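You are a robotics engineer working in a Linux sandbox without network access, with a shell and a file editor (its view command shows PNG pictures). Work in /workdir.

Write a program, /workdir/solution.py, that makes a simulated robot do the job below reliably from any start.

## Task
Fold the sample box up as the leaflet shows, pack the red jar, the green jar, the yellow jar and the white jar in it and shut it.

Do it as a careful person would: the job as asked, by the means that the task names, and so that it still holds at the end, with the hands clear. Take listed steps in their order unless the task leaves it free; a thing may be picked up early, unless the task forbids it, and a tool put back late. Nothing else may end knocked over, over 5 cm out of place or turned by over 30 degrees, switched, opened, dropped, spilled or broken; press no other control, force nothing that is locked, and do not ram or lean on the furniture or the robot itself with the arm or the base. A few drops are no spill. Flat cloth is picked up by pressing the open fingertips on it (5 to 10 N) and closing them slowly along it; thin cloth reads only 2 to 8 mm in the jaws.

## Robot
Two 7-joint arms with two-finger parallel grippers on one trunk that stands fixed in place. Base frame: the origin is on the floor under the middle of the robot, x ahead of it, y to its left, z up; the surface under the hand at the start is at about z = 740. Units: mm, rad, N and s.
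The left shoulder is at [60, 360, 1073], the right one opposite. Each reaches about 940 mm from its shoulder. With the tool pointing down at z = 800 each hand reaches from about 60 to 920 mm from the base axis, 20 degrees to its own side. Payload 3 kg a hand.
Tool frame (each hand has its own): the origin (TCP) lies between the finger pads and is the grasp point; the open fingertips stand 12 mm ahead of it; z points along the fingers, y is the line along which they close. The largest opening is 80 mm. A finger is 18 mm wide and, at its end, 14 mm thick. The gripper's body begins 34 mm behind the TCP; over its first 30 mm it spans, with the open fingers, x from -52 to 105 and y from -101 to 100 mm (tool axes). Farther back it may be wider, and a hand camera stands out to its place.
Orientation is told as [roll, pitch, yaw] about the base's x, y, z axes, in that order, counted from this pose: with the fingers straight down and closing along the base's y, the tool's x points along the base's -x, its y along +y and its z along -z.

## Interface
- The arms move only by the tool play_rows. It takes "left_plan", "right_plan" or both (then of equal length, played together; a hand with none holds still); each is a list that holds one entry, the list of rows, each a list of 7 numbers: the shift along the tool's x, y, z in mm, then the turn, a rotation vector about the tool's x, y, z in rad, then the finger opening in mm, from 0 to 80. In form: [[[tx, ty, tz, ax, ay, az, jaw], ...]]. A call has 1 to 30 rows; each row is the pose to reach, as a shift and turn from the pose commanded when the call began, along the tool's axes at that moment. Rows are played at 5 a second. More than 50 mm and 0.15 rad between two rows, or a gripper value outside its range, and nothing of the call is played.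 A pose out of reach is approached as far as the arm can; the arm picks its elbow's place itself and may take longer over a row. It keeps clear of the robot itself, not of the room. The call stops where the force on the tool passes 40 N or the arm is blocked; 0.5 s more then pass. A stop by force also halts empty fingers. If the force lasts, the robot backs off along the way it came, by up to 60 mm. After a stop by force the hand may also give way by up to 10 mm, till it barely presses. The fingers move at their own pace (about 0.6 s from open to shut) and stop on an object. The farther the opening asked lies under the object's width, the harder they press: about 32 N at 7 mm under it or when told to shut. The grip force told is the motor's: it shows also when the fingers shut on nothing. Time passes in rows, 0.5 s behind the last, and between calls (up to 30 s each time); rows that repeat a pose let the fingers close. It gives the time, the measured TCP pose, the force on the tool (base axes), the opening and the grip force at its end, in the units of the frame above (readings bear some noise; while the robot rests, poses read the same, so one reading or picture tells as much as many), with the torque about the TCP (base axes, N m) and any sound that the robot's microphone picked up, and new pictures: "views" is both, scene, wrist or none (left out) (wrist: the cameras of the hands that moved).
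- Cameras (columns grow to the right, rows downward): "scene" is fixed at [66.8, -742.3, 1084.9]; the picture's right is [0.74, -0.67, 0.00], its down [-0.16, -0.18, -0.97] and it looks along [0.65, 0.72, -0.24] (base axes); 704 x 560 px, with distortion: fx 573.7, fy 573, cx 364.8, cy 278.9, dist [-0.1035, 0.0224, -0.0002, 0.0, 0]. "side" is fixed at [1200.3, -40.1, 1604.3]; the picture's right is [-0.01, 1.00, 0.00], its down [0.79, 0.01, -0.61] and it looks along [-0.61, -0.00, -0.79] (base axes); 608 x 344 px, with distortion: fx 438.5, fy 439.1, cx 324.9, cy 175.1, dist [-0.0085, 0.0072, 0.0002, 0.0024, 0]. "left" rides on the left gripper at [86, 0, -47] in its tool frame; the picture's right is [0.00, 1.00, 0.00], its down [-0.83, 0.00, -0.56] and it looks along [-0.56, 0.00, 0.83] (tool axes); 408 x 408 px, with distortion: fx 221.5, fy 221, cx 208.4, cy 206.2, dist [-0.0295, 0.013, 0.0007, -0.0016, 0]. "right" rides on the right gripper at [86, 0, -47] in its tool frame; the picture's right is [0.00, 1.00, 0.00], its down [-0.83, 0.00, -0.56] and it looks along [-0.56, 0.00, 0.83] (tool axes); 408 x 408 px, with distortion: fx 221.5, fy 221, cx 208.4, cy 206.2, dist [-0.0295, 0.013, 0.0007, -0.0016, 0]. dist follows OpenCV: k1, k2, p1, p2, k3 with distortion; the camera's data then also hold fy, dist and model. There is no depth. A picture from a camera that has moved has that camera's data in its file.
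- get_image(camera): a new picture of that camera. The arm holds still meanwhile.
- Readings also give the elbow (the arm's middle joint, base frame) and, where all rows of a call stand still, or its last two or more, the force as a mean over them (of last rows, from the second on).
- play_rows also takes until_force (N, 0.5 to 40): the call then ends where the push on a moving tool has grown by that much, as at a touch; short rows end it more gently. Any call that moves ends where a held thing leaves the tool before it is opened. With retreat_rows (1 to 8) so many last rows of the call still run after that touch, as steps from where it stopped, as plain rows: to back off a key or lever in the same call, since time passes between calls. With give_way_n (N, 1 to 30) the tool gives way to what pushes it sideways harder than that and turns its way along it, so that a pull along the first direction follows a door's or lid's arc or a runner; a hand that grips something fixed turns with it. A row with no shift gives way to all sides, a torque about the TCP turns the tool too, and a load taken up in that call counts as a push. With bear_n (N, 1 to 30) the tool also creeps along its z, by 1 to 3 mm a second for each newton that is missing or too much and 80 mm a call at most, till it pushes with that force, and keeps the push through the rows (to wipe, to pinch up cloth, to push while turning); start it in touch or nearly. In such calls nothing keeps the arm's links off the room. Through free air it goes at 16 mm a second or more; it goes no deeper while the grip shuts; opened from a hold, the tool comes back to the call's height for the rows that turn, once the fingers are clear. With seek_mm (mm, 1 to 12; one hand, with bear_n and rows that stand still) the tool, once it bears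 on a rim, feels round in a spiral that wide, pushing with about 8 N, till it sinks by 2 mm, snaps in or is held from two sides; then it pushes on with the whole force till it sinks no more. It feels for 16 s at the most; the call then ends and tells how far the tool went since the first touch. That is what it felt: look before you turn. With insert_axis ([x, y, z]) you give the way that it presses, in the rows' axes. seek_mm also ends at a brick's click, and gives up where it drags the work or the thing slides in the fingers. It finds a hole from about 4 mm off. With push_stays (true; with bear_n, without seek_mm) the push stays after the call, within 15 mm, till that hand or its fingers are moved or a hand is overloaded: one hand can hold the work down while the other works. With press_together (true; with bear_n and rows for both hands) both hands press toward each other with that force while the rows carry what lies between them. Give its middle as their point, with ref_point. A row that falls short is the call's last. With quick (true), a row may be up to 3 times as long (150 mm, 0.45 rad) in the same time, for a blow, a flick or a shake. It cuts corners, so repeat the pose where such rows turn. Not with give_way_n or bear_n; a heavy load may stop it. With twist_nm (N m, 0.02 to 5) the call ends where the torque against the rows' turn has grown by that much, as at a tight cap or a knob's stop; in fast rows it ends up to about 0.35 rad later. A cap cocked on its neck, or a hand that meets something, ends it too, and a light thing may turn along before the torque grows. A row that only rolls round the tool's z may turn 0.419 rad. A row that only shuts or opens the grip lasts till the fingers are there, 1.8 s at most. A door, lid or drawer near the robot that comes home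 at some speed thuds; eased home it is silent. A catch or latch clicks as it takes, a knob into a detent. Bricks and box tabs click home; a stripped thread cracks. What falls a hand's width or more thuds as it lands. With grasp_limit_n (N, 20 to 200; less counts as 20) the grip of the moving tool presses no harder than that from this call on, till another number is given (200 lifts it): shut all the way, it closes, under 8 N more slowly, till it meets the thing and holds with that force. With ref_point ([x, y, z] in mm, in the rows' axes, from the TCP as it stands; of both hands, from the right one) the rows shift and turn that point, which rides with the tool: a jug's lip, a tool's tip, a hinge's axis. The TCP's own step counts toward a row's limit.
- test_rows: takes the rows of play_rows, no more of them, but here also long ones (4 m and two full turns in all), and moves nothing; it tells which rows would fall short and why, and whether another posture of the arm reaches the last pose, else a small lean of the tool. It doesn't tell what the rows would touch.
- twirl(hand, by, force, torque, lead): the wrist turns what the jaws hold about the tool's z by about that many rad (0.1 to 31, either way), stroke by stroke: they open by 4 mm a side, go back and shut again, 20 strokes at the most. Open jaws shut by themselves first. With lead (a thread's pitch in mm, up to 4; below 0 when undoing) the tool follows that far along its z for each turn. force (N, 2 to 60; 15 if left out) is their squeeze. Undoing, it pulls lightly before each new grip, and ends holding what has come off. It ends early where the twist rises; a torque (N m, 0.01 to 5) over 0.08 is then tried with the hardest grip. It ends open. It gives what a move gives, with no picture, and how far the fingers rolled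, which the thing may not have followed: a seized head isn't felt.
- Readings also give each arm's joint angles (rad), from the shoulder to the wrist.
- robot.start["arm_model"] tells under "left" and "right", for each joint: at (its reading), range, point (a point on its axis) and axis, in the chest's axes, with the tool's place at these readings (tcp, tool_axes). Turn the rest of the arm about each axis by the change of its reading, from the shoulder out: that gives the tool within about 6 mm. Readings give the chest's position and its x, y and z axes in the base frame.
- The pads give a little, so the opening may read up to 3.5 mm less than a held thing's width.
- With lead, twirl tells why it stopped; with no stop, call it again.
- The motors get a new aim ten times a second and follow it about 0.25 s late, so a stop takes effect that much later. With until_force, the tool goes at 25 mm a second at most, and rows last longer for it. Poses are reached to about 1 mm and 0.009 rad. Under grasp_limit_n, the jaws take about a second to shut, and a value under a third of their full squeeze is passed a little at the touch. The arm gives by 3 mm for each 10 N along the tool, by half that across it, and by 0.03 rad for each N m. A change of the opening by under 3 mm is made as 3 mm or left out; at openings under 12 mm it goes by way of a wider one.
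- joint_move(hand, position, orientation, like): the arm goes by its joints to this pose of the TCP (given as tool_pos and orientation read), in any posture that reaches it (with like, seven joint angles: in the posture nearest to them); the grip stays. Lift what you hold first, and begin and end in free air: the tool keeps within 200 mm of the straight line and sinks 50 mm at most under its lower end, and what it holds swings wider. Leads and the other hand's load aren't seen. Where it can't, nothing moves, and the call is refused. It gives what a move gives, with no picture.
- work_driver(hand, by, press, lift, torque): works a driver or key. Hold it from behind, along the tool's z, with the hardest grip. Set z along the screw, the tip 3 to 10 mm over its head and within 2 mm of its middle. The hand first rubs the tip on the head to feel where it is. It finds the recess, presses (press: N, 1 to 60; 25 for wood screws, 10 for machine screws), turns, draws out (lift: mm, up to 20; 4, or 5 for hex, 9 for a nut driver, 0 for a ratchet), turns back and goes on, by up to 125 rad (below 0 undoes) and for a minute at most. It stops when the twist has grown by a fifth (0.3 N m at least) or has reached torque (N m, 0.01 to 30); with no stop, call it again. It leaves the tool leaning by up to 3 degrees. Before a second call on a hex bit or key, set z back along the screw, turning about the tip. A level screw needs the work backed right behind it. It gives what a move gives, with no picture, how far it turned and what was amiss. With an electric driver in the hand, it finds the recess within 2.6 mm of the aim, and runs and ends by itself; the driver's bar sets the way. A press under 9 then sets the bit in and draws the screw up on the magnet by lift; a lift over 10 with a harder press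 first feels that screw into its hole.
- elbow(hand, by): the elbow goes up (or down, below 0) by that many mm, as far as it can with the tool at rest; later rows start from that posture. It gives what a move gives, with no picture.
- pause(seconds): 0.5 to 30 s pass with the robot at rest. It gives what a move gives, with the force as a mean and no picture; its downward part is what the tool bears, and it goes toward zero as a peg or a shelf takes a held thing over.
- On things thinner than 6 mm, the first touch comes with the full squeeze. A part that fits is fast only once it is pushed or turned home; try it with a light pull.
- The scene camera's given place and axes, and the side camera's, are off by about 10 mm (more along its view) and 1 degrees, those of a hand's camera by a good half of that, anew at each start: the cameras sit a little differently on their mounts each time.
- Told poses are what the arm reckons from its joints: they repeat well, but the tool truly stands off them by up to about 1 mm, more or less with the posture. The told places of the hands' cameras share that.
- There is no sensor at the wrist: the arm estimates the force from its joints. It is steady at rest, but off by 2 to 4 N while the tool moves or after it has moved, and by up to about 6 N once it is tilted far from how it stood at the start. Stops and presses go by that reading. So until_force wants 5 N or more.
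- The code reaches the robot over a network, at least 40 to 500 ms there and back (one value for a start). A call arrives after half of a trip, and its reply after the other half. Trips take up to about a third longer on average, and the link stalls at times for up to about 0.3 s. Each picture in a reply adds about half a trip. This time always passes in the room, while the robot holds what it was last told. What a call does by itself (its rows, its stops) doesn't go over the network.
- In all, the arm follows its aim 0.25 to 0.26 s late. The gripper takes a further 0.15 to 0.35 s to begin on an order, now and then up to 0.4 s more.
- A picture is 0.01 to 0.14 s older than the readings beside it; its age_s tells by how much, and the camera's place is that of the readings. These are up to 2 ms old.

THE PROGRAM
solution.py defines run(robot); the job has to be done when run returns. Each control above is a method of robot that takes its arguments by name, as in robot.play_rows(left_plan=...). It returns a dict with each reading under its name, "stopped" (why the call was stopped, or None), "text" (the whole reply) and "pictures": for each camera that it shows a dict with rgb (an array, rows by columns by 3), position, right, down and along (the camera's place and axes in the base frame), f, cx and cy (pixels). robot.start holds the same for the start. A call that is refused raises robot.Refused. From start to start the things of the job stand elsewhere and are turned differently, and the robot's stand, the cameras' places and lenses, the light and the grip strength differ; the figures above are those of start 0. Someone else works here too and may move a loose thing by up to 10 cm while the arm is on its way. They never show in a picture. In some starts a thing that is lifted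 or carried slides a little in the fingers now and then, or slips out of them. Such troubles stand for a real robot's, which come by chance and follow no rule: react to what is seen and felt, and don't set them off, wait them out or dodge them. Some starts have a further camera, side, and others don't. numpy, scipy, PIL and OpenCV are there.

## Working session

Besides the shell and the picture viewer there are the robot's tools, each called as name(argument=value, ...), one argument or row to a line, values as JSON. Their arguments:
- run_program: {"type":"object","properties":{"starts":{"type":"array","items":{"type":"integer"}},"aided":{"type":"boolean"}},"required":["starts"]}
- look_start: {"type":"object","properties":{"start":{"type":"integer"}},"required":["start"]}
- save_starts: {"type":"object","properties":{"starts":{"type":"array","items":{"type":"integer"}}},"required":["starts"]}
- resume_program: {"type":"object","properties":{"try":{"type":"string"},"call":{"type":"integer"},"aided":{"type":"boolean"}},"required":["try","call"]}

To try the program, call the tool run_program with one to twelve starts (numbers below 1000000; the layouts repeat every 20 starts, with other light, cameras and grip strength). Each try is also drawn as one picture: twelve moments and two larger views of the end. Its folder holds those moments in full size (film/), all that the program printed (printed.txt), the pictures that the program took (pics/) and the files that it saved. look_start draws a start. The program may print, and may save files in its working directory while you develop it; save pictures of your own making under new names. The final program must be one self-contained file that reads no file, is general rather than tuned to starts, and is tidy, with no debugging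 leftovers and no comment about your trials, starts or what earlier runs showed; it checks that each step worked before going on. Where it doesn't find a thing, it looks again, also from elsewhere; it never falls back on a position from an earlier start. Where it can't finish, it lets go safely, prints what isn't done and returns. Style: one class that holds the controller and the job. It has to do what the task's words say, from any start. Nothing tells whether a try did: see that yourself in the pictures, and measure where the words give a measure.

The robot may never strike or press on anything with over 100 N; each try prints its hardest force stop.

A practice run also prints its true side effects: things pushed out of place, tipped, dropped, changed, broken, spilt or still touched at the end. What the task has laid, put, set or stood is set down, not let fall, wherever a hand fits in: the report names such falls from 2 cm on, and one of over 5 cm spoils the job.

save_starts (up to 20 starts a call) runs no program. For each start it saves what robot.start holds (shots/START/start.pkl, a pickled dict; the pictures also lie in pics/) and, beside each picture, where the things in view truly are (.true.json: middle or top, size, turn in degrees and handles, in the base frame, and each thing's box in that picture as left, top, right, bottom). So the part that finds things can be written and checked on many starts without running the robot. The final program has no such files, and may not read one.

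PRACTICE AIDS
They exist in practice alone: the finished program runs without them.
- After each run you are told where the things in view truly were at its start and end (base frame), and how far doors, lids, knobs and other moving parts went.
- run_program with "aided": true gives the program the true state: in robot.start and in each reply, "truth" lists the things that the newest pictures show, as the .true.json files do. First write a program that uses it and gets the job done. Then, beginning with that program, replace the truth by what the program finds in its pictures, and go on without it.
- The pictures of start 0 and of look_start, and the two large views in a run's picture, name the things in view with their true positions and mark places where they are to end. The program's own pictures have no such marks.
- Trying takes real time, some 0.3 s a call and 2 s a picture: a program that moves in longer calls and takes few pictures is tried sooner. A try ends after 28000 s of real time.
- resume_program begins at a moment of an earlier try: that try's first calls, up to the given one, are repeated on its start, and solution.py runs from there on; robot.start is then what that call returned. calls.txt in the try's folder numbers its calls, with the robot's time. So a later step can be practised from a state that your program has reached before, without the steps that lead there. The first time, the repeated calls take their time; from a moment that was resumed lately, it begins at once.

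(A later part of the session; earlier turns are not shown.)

View /workdir/runs/107_start84/film.png

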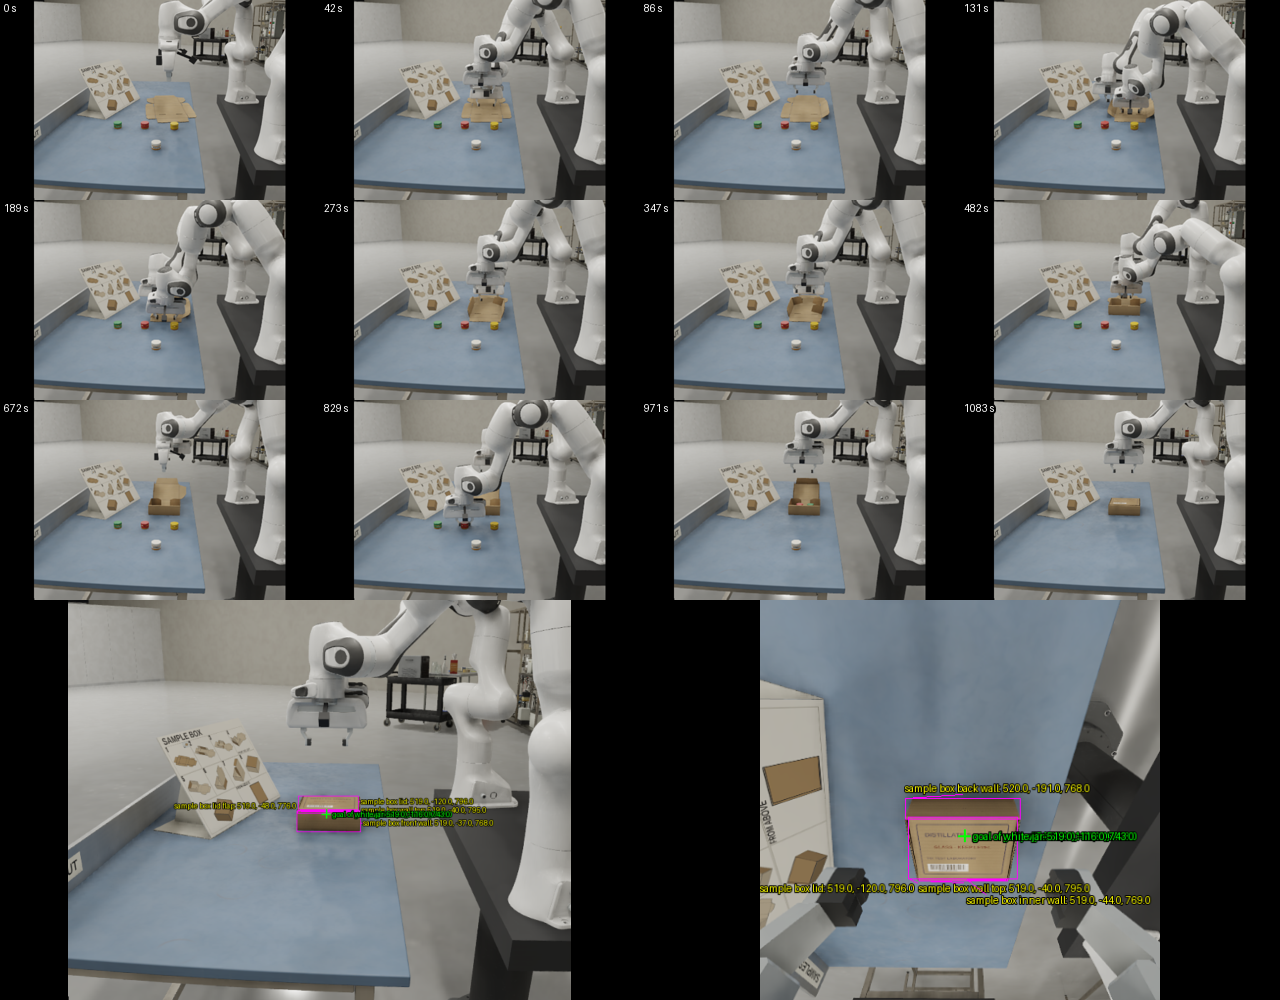

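```bash
cd /workdir; for s in 81 82 83 84 85 86; do echo "$s clicks: $(grep -o click runs/107_start$s/calls.txt | wc -l)"; done; ls runs/107_start82; grep -n -i "limit" runs/107_start82/calls.txt | cut -c1-200 | head; sed -n 1,5p runs/107_start82/calls.txt | cut -c1-200
```

```text
81 clicks: 0
82 clicks: 0
83 clicks: 0
84 clicks: 0
85 clicks: 0
86 clicks: 0
calls.txt
film
film.png
pics
printed.txt
solution.py
1 2.4 s play_rows
2 2.5 s get_image
3 2.7 s get_image
4 7.9 s play_rows
5 8.9 s elbow
```

run_program(
  starts=[87,88,89,90,91,92],
)

```text
start 87: the program ran to its end; ended at 1113 s after 563 calls; force stops 0; side effects: none; picture: runs/108_start87/film.png
truly, at the start (base frame, mm): sample box middle [680.0, -231.0, 741.0], turned 164.0 degrees; red jar middle [592.0, 46.0, 755.0], turned -9.0 degrees; sample box inside top [680.0, -232.0, 743.0], turned 164.0 degrees; green jar middle [515.0, -65.0, 755.0], turned -28.0 degrees; yellow jar middle [525.0, 123.0, 755.0], turned 122.0 degrees; white jar middle [697.0, 46.0, 755.0], turned 52.0 degrees; sample box right back ear middle [544.0, -299.0, 741.0], turned to 0.0 degrees (shut 90.0, open 0.0); sample box right side middle [571.0, -200.0, 741.0], turned to -0.0 degrees (shut 90.0, open 0.0); sample box back wall middle [652.0, -330.0, 741.0], turned to -0.0 degrees (shut 90.0, open 0.0); sample box right lid wing middle [527.0, -400.0, 741.0], turned to 0.0 degrees (shut 90.0, open 0.0); sample box lid middle [626.0, -425.0, 741.0], turned to 0.0 degrees (shut 90.0, open 0.0); sample box right front ear middle [599.0, -102.0, 741.0], turned to -0.0 degrees (shut 90.0, open 0.0); sample box front wall middle [708.0, -131.0, 741.0], turned to -0.0 degrees (shut 90.0, open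 0.0); sample box left back ear middle [761.0, -360.0, 741.0], turned to 0.0 degrees (shut 90.0, open 0.0); sample box left side middle [789.0, -261.0, 741.0], turned to -0.0 degrees (shut 90.0, open 0.0); sample box wall top middle [716.0, -102.0, 741.0], turned to -0.0 degrees (shut 90.0, open 0.0)
truly, at the end (base frame, mm): sample box middle [569.0, -72.0, 741.0], turned 180.0 degrees; red jar middle [602.0, -97.0, 758.0], turned -19.0 degrees; sample box inside top [569.0, -74.0, 743.0], turned 180.0 degrees; green jar middle [538.0, -96.0, 758.0], turned -37.0 degrees; yellow jar middle [602.0, -49.0, 758.0], turned 112.0 degrees; white jar middle [538.0, -49.0, 758.0], turned 42.0 degrees; sample box wall top middle [570.0, 2.0, 795.0], turned to 86.9 degrees (shut 90.0, open 0.0); sample box lid flap middle [570.0, -6.0, 775.0], turned to 89.0 degrees (shut 90.0, open 0.0); sample box front wall middle [570.0, 5.0, 768.0], turned to 89.5 degrees (shut 90.0, open 0.0); sample box inner wall middle [570.0, -2.0, 769.0], turned to 92.3 degrees (shut 90.0, open 0.0); sample box lid middle [569.0, -78.0, 796.0], turned to 90.7 degrees (shut 90.0, open 0.0); sample box left front ear middle [627.0, 1.0, 768.0], turned to 89.6 degrees (shut 90.0, open 0.0); sample box right front ear middle [512.0, 2.0, 768.0], turned to 89.6 degrees (shut 90.0, open 0.0); sample box back wall middle [569.0, -149.0, 768.0], turned to 88.3 degrees (shut 90.0, open 0.0); sample box left back ear middle [627.0, -146.0, 768.0], turned to 89.5 degrees (shut 90.0, open 0.0); sample box right back ear middle [512.0, -145.0, 768.0], turned to 89.5 degrees (shut 90.0, open 0.0)
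truly, parts that move: sample box right back ear turns from 90 (shut) to 0 (open) degrees: 0 at the start, 0 to 149.3 on the way, 89.5 at the end; sample box right side turns from 90 (shut) to 0 (open) degrees: -0 at the start, -0 to 132.7 on the way, 89 at the end; sample box back wall turns from 90 (shut) to 0 (open) degrees: -0 at the start, -0.9 to 90.5 on the way, 88.3 at the end; sample box right lid wing turns from 90 (shut) to 0 (open) degrees: 0 at the start, 0 to 155.4 on the way, 91.9 at the end; sample box lid turns from 90 (shut) to 0 (open) degrees: 0 at the start, -0.2 to 90.7 on the way, 90.7 at the end; sample box right front ear turns from 90 (shut) to 0 (open) degrees: -0 at the start, -0 to 145.8 on the way, 89.6 at the end; sample box front wall turns from 90 (shut) to 0 (open) degrees: -0 at the start, -0.3 to 90.9 on the way, 89.5 at the end; sample box left back ear turns from 90 (shut) to 0 (open) degrees: 0 at the start, 0 to 147.9 on the way, 89.5 at the end
The box is folded, packed and shut.

start 88: the program ran to its end; ended at 1086 s after 535 calls; force stops 0; side effects: none; picture: runs/108_start88/film.png
truly, at the start (base frame, mm): sample box middle [532.0, -39.0, 741.0], turned 149.0 degrees; red jar middle [452.0, 312.0, 755.0], turned -53.0 degrees; sample box inside top [532.0, -41.0, 743.0], turned 149.0 degrees; green jar middle [606.0, 278.0, 755.0], turned -173.0 degrees; yellow jar middle [457.0, 221.0, 755.0], turned -6.0 degrees; white jar middle [380.0, 245.0, 755.0], turned -45.0 degrees; sample box left side middle [629.0, -98.0, 741.0], turned to -0.0 degrees (shut 90.0, open 0.0); sample box left back ear middle [576.0, -186.0, 741.0], turned to 0.0 degrees (shut 90.0, open 0.0); sample box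 back wall middle [479.0, -128.0, 741.0], turned to -0.0 degrees (shut 90.0, open 0.0); sample box left front ear middle [682.0, -10.0, 741.0], turned to -0.0 degrees (shut 90.0, open 0.0); sample box front wall middle [586.0, 49.0, 741.0], turned to -0.0 degrees (shut 90.0, open 0.0); box leaflet middle [831.0, -70.0, 873.0], turned -89.0 degrees; sample box left lid wing middle [514.0, -267.0, 741.0], turned to 0.0 degrees (shut 90.0, open 0.0); sample box lid middle [428.0, -212.0, 741.0], turned to -0.0 degrees (shut 90.0, open 0.0); sample box wall top middle [601.0, 74.0, 741.0], turned to -0.0 degrees (shut 90.0, open 0.0); sample box right side middle [436.0, 19.0, 741.0], turned to -0.0 degrees (shut 90.0, open 0.0)
truly, at the end (base frame, mm): sample box middle [502.0, -56.0, 741.0], turned 180.0 degrees; red jar middle [535.0, -82.0, 758.0], turned -63.0 degrees; sample box inside top [502.0, -58.0, 743.0], turned 180.0 degrees; green jar middle [471.0, -81.0, 758.0], turned 176.0 degrees; yellow jar middle [536.0, -34.0, 758.0], turned -16.0 degrees; white jar middle [471.0, -33.0, 758.0], turned -55.0 degrees; sample box wall top middle [503.0, 17.0, 795.0], turned to 88.0 degrees (shut 90.0, open 0.0); sample box lid flap middle [503.0, 9.0, 775.0], turned to 88.4 degrees (shut 90.0, open 0.0); sample box front wall middle [503.0, 20.0, 768.0], turned to 89.5 degrees (shut 90.0, open 0.0); sample box inner wall middle [503.0, 13.0, 769.0], turned to 91.2 degrees (shut 90.0, open 0.0); sample box left front ear middle [560.0, 17.0, 768.0], turned to 89.6 degrees (shut 90.0, open 0.0); sample box lid middle [502.0, -64.0, 796.0], turned to 91.2 degrees (shut 90.0, open 0.0); sample box right front ear middle [445.0, 17.0, 768.0], turned to 89.6 degrees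 (shut 90.0, open 0.0); sample box back wall middle [502.0, -134.0, 768.0], turned to 87.6 degrees (shut 90.0, open 0.0); sample box left lid wing middle [583.0, -60.0, 776.0], turned to 92.6 degrees (shut 90.0, open 0.0); sample box left back ear middle [559.0, -130.0, 768.0], turned to 89.4 degrees (shut 90.0, open 0.0)
truly, parts that move: sample box left side turns from 90 (shut) to 0 (open) degrees: -0 at the start, -0 to 134.4 on the way, 89.1 at the end; sample box left back ear turns from 90 (shut) to 0 (open) degrees: 0 at the start, -0.2 to 148.8 on the way, 89.4 at the end; sample box back wall turns from 90 (shut) to 0 (open) degrees: -0 at the start, -0.4 to 90.5 on the way, 87.6 at the end; sample box left front ear turns from 90 (shut) to 0 (open) degrees: -0 at the start, -0 to 146.2 on the way, 89.6 at the end; sample box front wall turns from 90 (shut) to 0 (open) degrees: -0 at the start, -0.8 to 91.1 on the way, 89.5 at the end; sample box left lid wing turns from 90 (shut) to 0 (open) degrees: 0 at the start, 0 to 156.7 on the way, 92.6 at the end; sample box lid turns from 90 (shut) to 0 (open) degrees: -0 at the start, -0.1 to 91.2 on the way, 91.2 at the end; sample box wall top turns from 90 (shut) to 0 (open) degrees: -0 at the start, -0.4 to 96.2 on the way, 88 at the end
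The box is folded, packed and shut.

start 89: the program ran to its end; ended at 1148 s after 578 calls; force stops 0; side effects: none; picture: runs/108_start89/film.png
truly, at the start (base frame, mm): sample box middle [494.0, -159.0, 741.0], turned 163.0 degrees; red jar middle [475.0, 135.0, 755.0], turned 86.0 degrees; sample box inside top [494.0, -161.0, 743.0], turned 163.0 degrees; green jar middle [584.0, 96.0, 755.0], turned -24.0 degrees; yellow jar middle [411.0, 55.0, 755.0], turned 104.0 degrees; white jar middle [690.0, 82.0, 755.0], turned -142.0 degrees; sample box left back ear middle [572.0, -291.0, 741.0], turned to 0.0 degrees (shut 90.0, open 0.0); sample box left side middle [602.0, -193.0, 741.0], turned to -0.0 degrees (shut 90.0, open 0.0); box leaflet middle [811.0, -271.0, 873.0], turned -95.0 degrees; sample box back wall middle [463.0, -258.0, 741.0], turned to -0.0 degrees (shut 90.0, open 0.0); sample box left lid wing middle [531.0, -385.0, 741.0], turned to 0.0 degrees (shut 90.0, open 0.0); sample box left front ear middle [633.0, -95.0, 741.0], turned to -0.0 degrees (shut 90.0, open 0.0); sample box lid middle [434.0, -351.0, 741.0], turned to -0.0 degrees (shut 90.0, open 0.0); sample box front wall middle [525.0, -61.0, 741.0], turned to -0.0 degrees (shut 90.0, open 0.0); sample box wall top middle [534.0, -32.0, 741.0], turned to -0.0 degrees (shut 90.0, open 0.0); sample box inner wall middle [542.0, -4.0, 741.0], turned to -0.0 degrees (shut 90.0, open 0.0)
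truly, at the end (base frame, mm): sample box middle [521.0, -114.0, 741.0], turned -179.0 degrees; red jar middle [553.0, -141.0, 758.0], turned 77.0 degrees; sample box inside top [521.0, -116.0, 743.0], turned -179.0 degrees; green jar middle [489.0, -141.0, 758.0], turned -33.0 degrees; yellow jar middle [552.0, -93.0, 758.0], turned 89.0 degrees; white jar middle [488.0, -93.0, 758.0], turned -151.0 degrees; sample box wall top middle [520.0, -41.0, 795.0], turned to 87.8 degrees (shut 90.0, open 0.0); sample box lid flap middle [520.0, -49.0, 773.0], turned to 87.6 degrees (shut 90.0, open 0.0); sample box front wall middle [520.0, -38.0, 768.0], turned to 89.5 degrees (shut 90.0, open 0.0); sample box inner wall middle [520.0, -45.0, 769.0], turned to 91.4 degrees (shut 90.0, open 0.0); sample box right front ear middle [463.0, -42.0, 768.0], turned to 89.6 degrees (shut 90.0, open 0.0); sample box left front ear middle [578.0, -40.0, 768.0], turned to 89.6 degrees (shut 90.0, open 0.0); sample box lid middle [521.0, -122.0, 795.0], turned to 92.1 degrees (shut 90.0, open 0.0); sample box back wall middle [522.0, -192.0, 768.0], turned to 87.6 degrees (shut 90.0, open 0.0); sample box right back ear middle [465.0, -189.0, 768.0], turned to 89.5 degrees (shut 90.0, open 0.0); sample box left back ear middle [580.0, -187.0, 768.0], turned to 89.5 degrees (shut 90.0, open 0.0)
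truly, parts that move: sample box left back ear turns from 90 (shut) to 0 (open) degrees: 0 at the start, 0 to 144.6 on the way, 89.5 at the end; sample box left side turns from 90 (shut) to 0 (open) degrees: -0 at the start, -0 to 134.1 on the way, 89.1 at the end; sample box back wall turns from 90 (shut) to 0 (open) degrees: -0 at the start, -0.3 to 90.5 on the way, 87.6 at the end; sample box left lid wing turns from 90 (shut) to 0 (open) degrees: 0 at the start, 0 to 155.5 on the way, 91.7 at the end; sample box left front ear turns from 90 (shut) to 0 (open) degrees: -0 at the start, -0 to 146.3 on the way, 89.6 at the end; sample box lid turns from 90 (shut) to 0 (open) degrees: -0 at the start, -0.2 to 92.1 on the way, 92.1 at the end; sample box front wall turns from 90 (shut) to 0 (open) degrees: -0 at the start, -0.8 to 91 on the way, 89.5 at the end; sample box wall top turns from 90 (shut) to 0 (open) degrees: -0 at the start, -0.4 to 95.9 on the way, 87.8 at the end
The box is folded, packed and shut.

start 90: the program ran to its end; ended at 1156 s after 508 calls; force stops 0; side effects: none; picture: runs/108_start90/film.png
truly, at the start (base frame, mm): sample box middle [579.0, -130.0, 741.0], turned -167.0 degrees; red jar middle [633.0, 221.0, 755.0], turned -81.0 degrees; sample box inside top [579.0, -132.0, 743.0], turned -167.0 degrees; green jar middle [644.0, 159.0, 755.0], turned -97.0 degrees; yellow jar middle [662.0, 300.0, 755.0], turned -96.0 degrees; white jar middle [518.0, 234.0, 755.0], turned -180.0 degrees; sample box front wall middle [556.0, -29.0, 741.0], turned to -0.0 degrees (shut 90.0, open 0.0); sample box right side middle [468.0, -155.0, 741.0], turned to -0.0 degrees (shut 90.0, open 0.0); sample box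 wall top middle [550.0, 0.0, 741.0], turned to -0.0 degrees (shut 90.0, open 0.0); sample box right front ear middle [446.0, -55.0, 741.0], turned to -0.0 degrees (shut 90.0, open 0.0); sample box inner wall middle [544.0, 29.0, 741.0], turned to -0.0 degrees (shut 90.0, open 0.0); sample box back wall middle [601.0, -231.0, 741.0], turned to -0.0 degrees (shut 90.0, open 0.0); sample box left side middle [689.0, -106.0, 741.0], turned to -0.0 degrees (shut 90.0, open 0.0); sample box left front ear middle [667.0, -6.0, 741.0], turned to -0.0 degrees (shut 90.0, open 0.0); sample box right back ear middle [491.0, -255.0, 741.0], turned to 0.0 degrees (shut 90.0, open 0.0); sample box left back ear middle [711.0, -206.0, 741.0], turned to 0.0 degrees (shut 90.0, open 0.0)
truly, at the end (base frame, mm): sample box middle [570.0, -74.0, 741.0], turned -179.0 degrees; red jar middle [601.0, -101.0, 758.0], turned -91.0 degrees; sample box inside top [570.0, -76.0, 743.0], turned -179.0 degrees; green jar middle [538.0, -103.0, 758.0], turned -105.0 degrees; yellow jar middle [601.0, -53.0, 758.0], turned -104.0 degrees; white jar middle [537.0, -54.0, 758.0], turned 171.0 degrees; sample box wall top middle [569.0, -1.0, 795.0], turned to 88.6 degrees (shut 90.0, open 0.0); sample box lid flap middle [569.0, -9.0, 776.0], turned to 88.5 degrees (shut 90.0, open 0.0); sample box front wall middle [569.0, 3.0, 768.0], turned to 89.5 degrees (shut 90.0, open 0.0); sample box inner wall middle [569.0, -4.0, 769.0], turned to 90.7 degrees (shut 90.0, open 0.0); sample box lid middle [570.0, -81.0, 796.0], turned to 91.1 degrees (shut 90.0, open 0.0); sample box left front ear middle [626.0, 0.0, 768.0], turned to 89.6 degrees (shut 90.0, open 0.0); sample box right front ear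 middle [511.0, -2.0, 768.0], turned to 89.6 degrees (shut 90.0, open 0.0); sample box back wall middle [571.0, -152.0, 768.0], turned to 87.5 degrees (shut 90.0, open 0.0); sample box right lid wing middle [489.0, -79.0, 776.0], turned to 93.1 degrees (shut 90.0, open 0.0); sample box left lid wing middle [651.0, -77.0, 776.0], turned to 92.9 degrees (shut 90.0, open 0.0)
truly, parts that move: sample box front wall turns from 90 (shut) to 0 (open) degrees: -0 at the start, -0.9 to 90.9 on the way, 89.5 at the end; sample box right side turns from 90 (shut) to 0 (open) degrees: -0 at the start, -0 to 131.6 on the way, 89.1 at the end; sample box wall top turns from 90 (shut) to 0 (open) degrees: -0 at the start, -0.4 to 97.6 on the way, 88.6 at the end; sample box right front ear turns from 90 (shut) to 0 (open) degrees: -0 at the start, -0 to 148.1 on the way, 89.6 at the end; sample box inner wall turns from 90 (shut) to 0 (open) degrees: -0 at the start, -0.9 to 108.5 on the way, 90.7 at the end; sample box back wall turns from 90 (shut) to 0 (open) degrees: -0 at the start, -0.5 to 90.5 on the way, 87.5 at the end; sample box left side turns from 90 (shut) to 0 (open) degrees: -0 at the start, -0 to 134.1 on the way, 89.1 at the end; sample box left front ear turns from 90 (shut) to 0 (open) degrees: -0 at the start, -0 to 145.7 on the way, 89.6 at the end
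The box is folded, packed and shut.

start 91: the program ran to its end; ended at 1154 s after 521 calls; force stops 0; side effects: none; picture: runs/108_start91/film.png
truly, at the start (base frame, mm): sample box middle [631.0, -44.0, 741.0], turned 153.0 degrees; red jar middle [652.0, 232.0, 755.0], turned 1.0 degrees; sample box inside top [631.0, -45.0, 743.0], turned 153.0 degrees; green jar middle [766.0, 241.0, 755.0], turned -53.0 degrees; yellow jar middle [740.0, 176.0, 755.0], turned 172.0 degrees; white jar middle [565.0, 218.0, 755.0], turned -131.0 degrees; sample box back wall middle [585.0, -136.0, 741.0], turned to -0.0 degrees (shut 90.0, open 0.0); sample box lid middle [540.0, -223.0, 741.0], turned to 0.0 degrees (shut 90.0, open 0.0); sample box left back ear middle [686.0, -186.0, 741.0], turned to 0.0 degrees (shut 90.0, open 0.0); sample box right back ear middle [484.0, -84.0, 741.0], turned to 0.0 degrees (shut 90.0, open 0.0); sample box left lid wing middle [630.0, -272.0, 741.0], turned to 0.0 degrees (shut 90.0, open 0.0); sample box right lid wing middle [447.0, -180.0, 741.0], turned to 0.0 degrees (shut 90.0, open 0.0); sample box left side middle [732.0, -95.0, 741.0], turned to -0.0 degrees (shut 90.0, open 0.0); sample box right side middle [531.0, 8.0, 741.0], turned to -0.0 degrees (shut 90.0, open 0.0); sample box lid flap middle [498.0, -306.0, 741.0], turned to 0.0 degrees (shut 90.0, open 0.0); sample box front wall middle [678.0, 48.0, 741.0], turned to -0.0 degrees (shut 90.0, open 0.0)
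truly, at the end (base frame, mm): sample box middle [571.0, -75.0, 741.0], turned -180.0 degrees; red jar middle [602.0, -101.0, 758.0], turned -9.0 degrees; sample box inside top [571.0, -76.0, 743.0], turned -180.0 degrees; green jar middle [539.0, -100.0, 758.0], turned -62.0 degrees; yellow jar middle [602.0, -53.0, 758.0], turned 163.0 degrees; white jar middle [537.0, -52.0, 758.0], turned -140.0 degrees; sample box wall top middle [571.0, -1.0, 795.0], turned to 89.8 degrees (shut 90.0, open 0.0); sample box lid flap middle [571.0, -9.0, 771.0], turned to 86.9 degrees (shut 90.0, open 0.0); sample box front wall middle [571.0, 2.0, 768.0], turned to 89.5 degrees (shut 90.0, open 0.0); sample box inner wall middle [571.0, -5.0, 768.0], turned to 89.5 degrees (shut 90.0, open 0.0); sample box left front ear middle [628.0, -1.0, 768.0], turned to 89.6 degrees (shut 90.0, open 0.0); sample box right front ear middle [513.0, -1.0, 768.0], turned to 89.6 degrees (shut 90.0, open 0.0); sample box lid middle [571.0, -82.0, 794.0], turned to 92.8 degrees (shut 90.0, open 0.0); sample box back wall middle [571.0, -152.0, 768.0], turned to 87.6 degrees (shut 90.0, open 0.0); sample box right back ear middle [514.0, -148.0, 768.0], turned to 89.5 degrees (shut 90.0, open 0.0); sample box left back ear middle [629.0, -148.0, 768.0], turned to 89.5 degrees (shut 90.0, open 0.0)
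truly, parts that move: sample box back wall turns from 90 (shut) to 0 (open) degrees: -0 at the start, -0.5 to 90.5 on the way, 87.6 at the end; sample box lid turns from 90 (shut) to 0 (open) degrees: 0 at the start, -0.1 to 92.8 on the way, 92.8 at the end; sample box left back ear turns from 90 (shut) to 0 (open) degrees: 0 at the start, 0 to 145.2 on the way, 89.5 at the end; sample box right back ear turns from 90 (shut) to 0 (open) degrees: 0 at the start, 0 to 149.6 on the way, 89.5 at the end; sample box left lid wing turns from 90 (shut) to 0 (open) degrees: 0 at the start, 0 to 156.6 on the way, 92.4 at the end; sample box right lid wing turns from 90 (shut) to 0 (open) degrees: 0 at the start, 0 to 156.9 on the way, 92.6 at the end; sample box left side turns from 90 (shut) to 0 (open) degrees: -0 at the start, -0 to 134.3 on the way, 89.1 at the end; sample box right side turns from 90 (shut) to 0 (open) degrees: -0 at the start, -0 to 133.5 on the way, 89.1 at the end
The box is folded, packed and shut.

start 92: the program ran to its end; ended at 1195 s after 558 calls; force stops 1, the hardest at 40 N; side effects: none; picture: runs/108_start92/film.png
truly, at the start (base frame, mm): sample box middle [456.0, -41.0, 741.0], turned -153.0 degrees; red jar middle [440.0, 215.0, 755.0], turned 89.0 degrees; sample box inside top [457.0, -42.0, 743.0], turned -153.0 degrees; green jar middle [477.0, 291.0, 755.0], turned -154.0 degrees; yellow jar middle [627.0, 243.0, 755.0], turned 164.0 degrees; white jar middle [506.0, 169.0, 755.0], turned -151.0 degrees; sample box back wall middle [503.0, -133.0, 741.0], turned to -0.0 degrees (shut 90.0, open 0.0); sample box left side middle [556.0, 11.0, 741.0], turned to -0.0 degrees (shut 90.0, open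 0.0); sample box left back ear middle [603.0, -80.0, 741.0], turned to 0.0 degrees (shut 90.0, open 0.0); sample box front wall middle [408.0, 51.0, 741.0], turned to -0.0 degrees (shut 90.0, open 0.0); sample box right side middle [355.0, -93.0, 741.0], turned to -0.0 degrees (shut 90.0, open 0.0); sample box left front ear middle [509.0, 102.0, 741.0], turned to -0.0 degrees (shut 90.0, open 0.0); sample box wall top middle [395.0, 77.0, 741.0], turned to -0.0 degrees (shut 90.0, open 0.0); sample box right back ear middle [403.0, -184.0, 741.0], turned to 0.0 degrees (shut 90.0, open 0.0); sample box right front ear middle [308.0, -2.0, 741.0], turned to -0.0 degrees (shut 90.0, open 0.0); sample box lid middle [548.0, -220.0, 741.0], turned to 0.0 degrees (shut 90.0, open 0.0)
truly, at the end (base frame, mm): sample box middle [525.0, -103.0, 741.0], turned 178.0 degrees; red jar middle [557.0, -132.0, 758.0], turned 72.0 degrees; sample box inside top [525.0, -105.0, 743.0], turned 178.0 degrees; green jar middle [493.0, -128.0, 758.0], turned -167.0 degrees; yellow jar middle [559.0, -83.0, 758.0], turned 152.0 degrees; white jar middle [493.0, -80.0, 758.0], turned -164.0 degrees; sample box wall top middle [528.0, -30.0, 794.0], turned to 91.2 degrees (shut 90.0, open 0.0); sample box front wall middle [528.0, -26.0, 768.0], turned to 89.5 degrees (shut 90.0, open 0.0); sample box lid flap middle [527.0, -38.0, 770.0], turned to 86.9 degrees (shut 90.0, open 0.0); sample box inner wall middle [528.0, -34.0, 768.0], turned to 88.0 degrees (shut 90.0, open 0.0); sample box left front ear middle [585.0, -32.0, 768.0], turned to 89.6 degrees (shut 90.0, open 0.0); sample box right front ear middle [470.0, -28.0, 768.0], turned to 89.6 degrees (shut 90.0, open 0.0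); sample box lid middle [525.0, -110.0, 793.0], turned to 92.9 degrees (shut 90.0, open 0.0); sample box back wall middle [522.0, -181.0, 768.0], turned to 87.9 degrees (shut 90.0, open 0.0); sample box left back ear middle [579.0, -179.0, 768.0], turned to 89.5 degrees (shut 90.0, open 0.0); sample box right back ear middle [464.0, -174.0, 768.0], turned to 89.5 degrees (shut 90.0, open 0.0)
truly, parts that move: sample box back wall turns from 90 (shut) to 0 (open) degrees: -0 at the start, -0.3 to 90.5 on the way, 87.9 at the end; sample box left side turns from 90 (shut) to 0 (open) degrees: -0 at the start, -0 to 133.7 on the way, 89.3 at the end; sample box left back ear turns from 90 (shut) to 0 (open) degrees: 0 at the start, 0 to 145.8 on the way, 89.5 at the end; sample box front wall turns from 90 (shut) to 0 (open) degrees: -0 at the start, -0 to 90.9 on the way, 89.5 at the end; sample box right side turns from 90 (shut) to 0 (open) degrees: -0 at the start, -0 to 133.1 on the way, 89.3 at the end; sample box left front ear turns from 90 (shut) to 0 (open) degrees: -0 at the start, -0.5 to 146.6 on the way, 89.6 at the end; sample box wall top turns from 90 (shut) to 0 (open) degrees: -0 at the start, -0.4 to 96.6 on the way, 91.2 at the end; sample box right back ear turns from 90 (shut) to 0 (open) degrees: 0 at the start, -0.8 to 150 on the way, 89.5 at the end
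The box is folded, packed and shut.
```

```bash
cd /workdir && cmp solution.py runs/108_start92/solution.py && cmp solution.py runs/107_start81/solution.py && echo "same file in all 12 tries"; tail -5 solution.py; cat runs/10[78]_start*/printed.txt | sort | uniq -c
```

```text
same file in all 12 tries
        print('The box is folded, packed and shut.')


def run(robot):
    BoxPacker(robot).run()
     12 The box is folded, packed and shut.
      1 pack the yellow jar: the yellow jar slipped from the fingers
```

View /workdir/runs/108_start92/film.png

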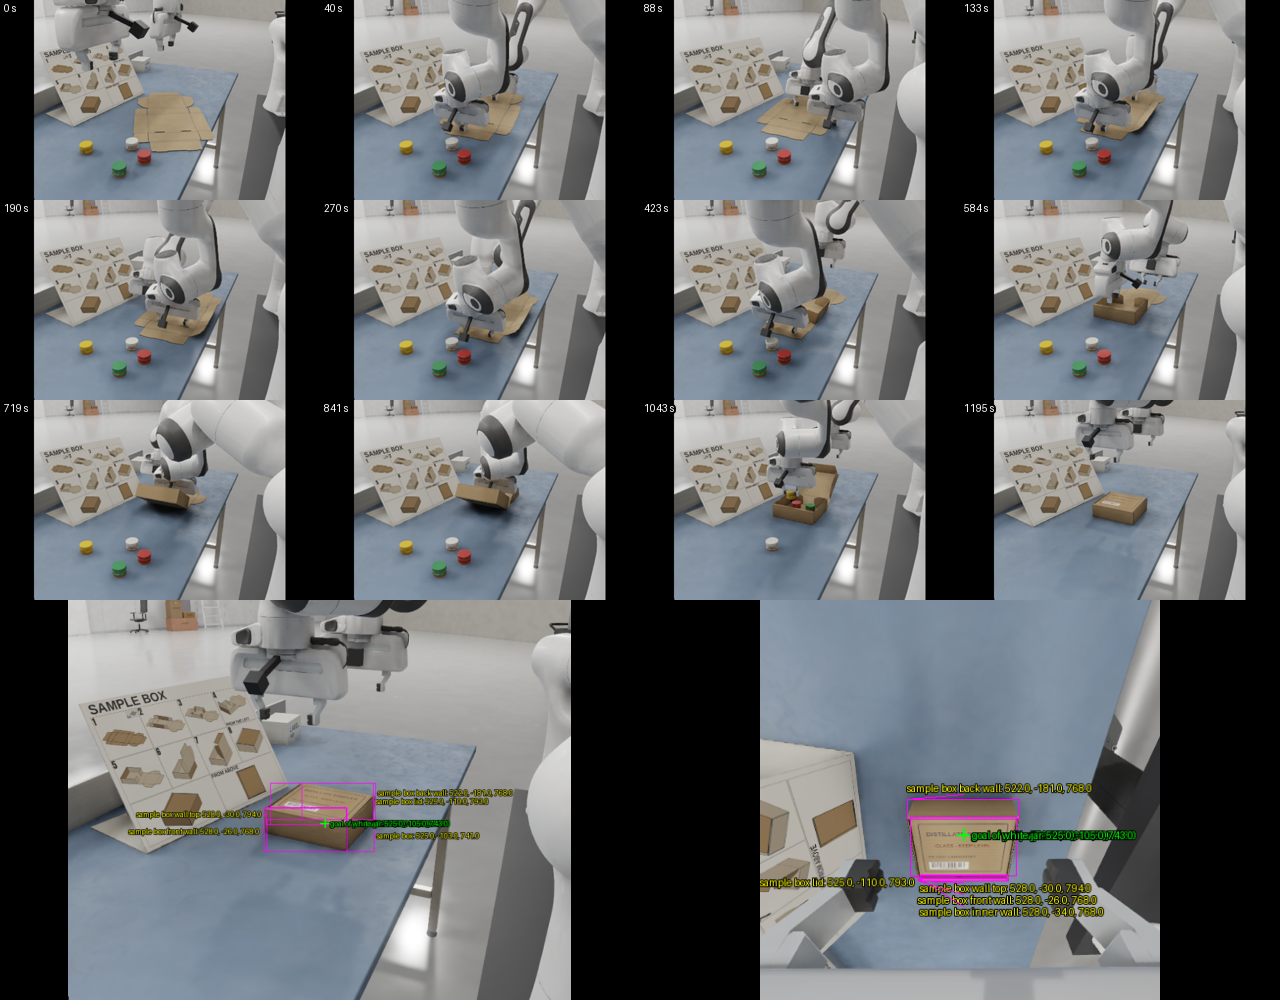

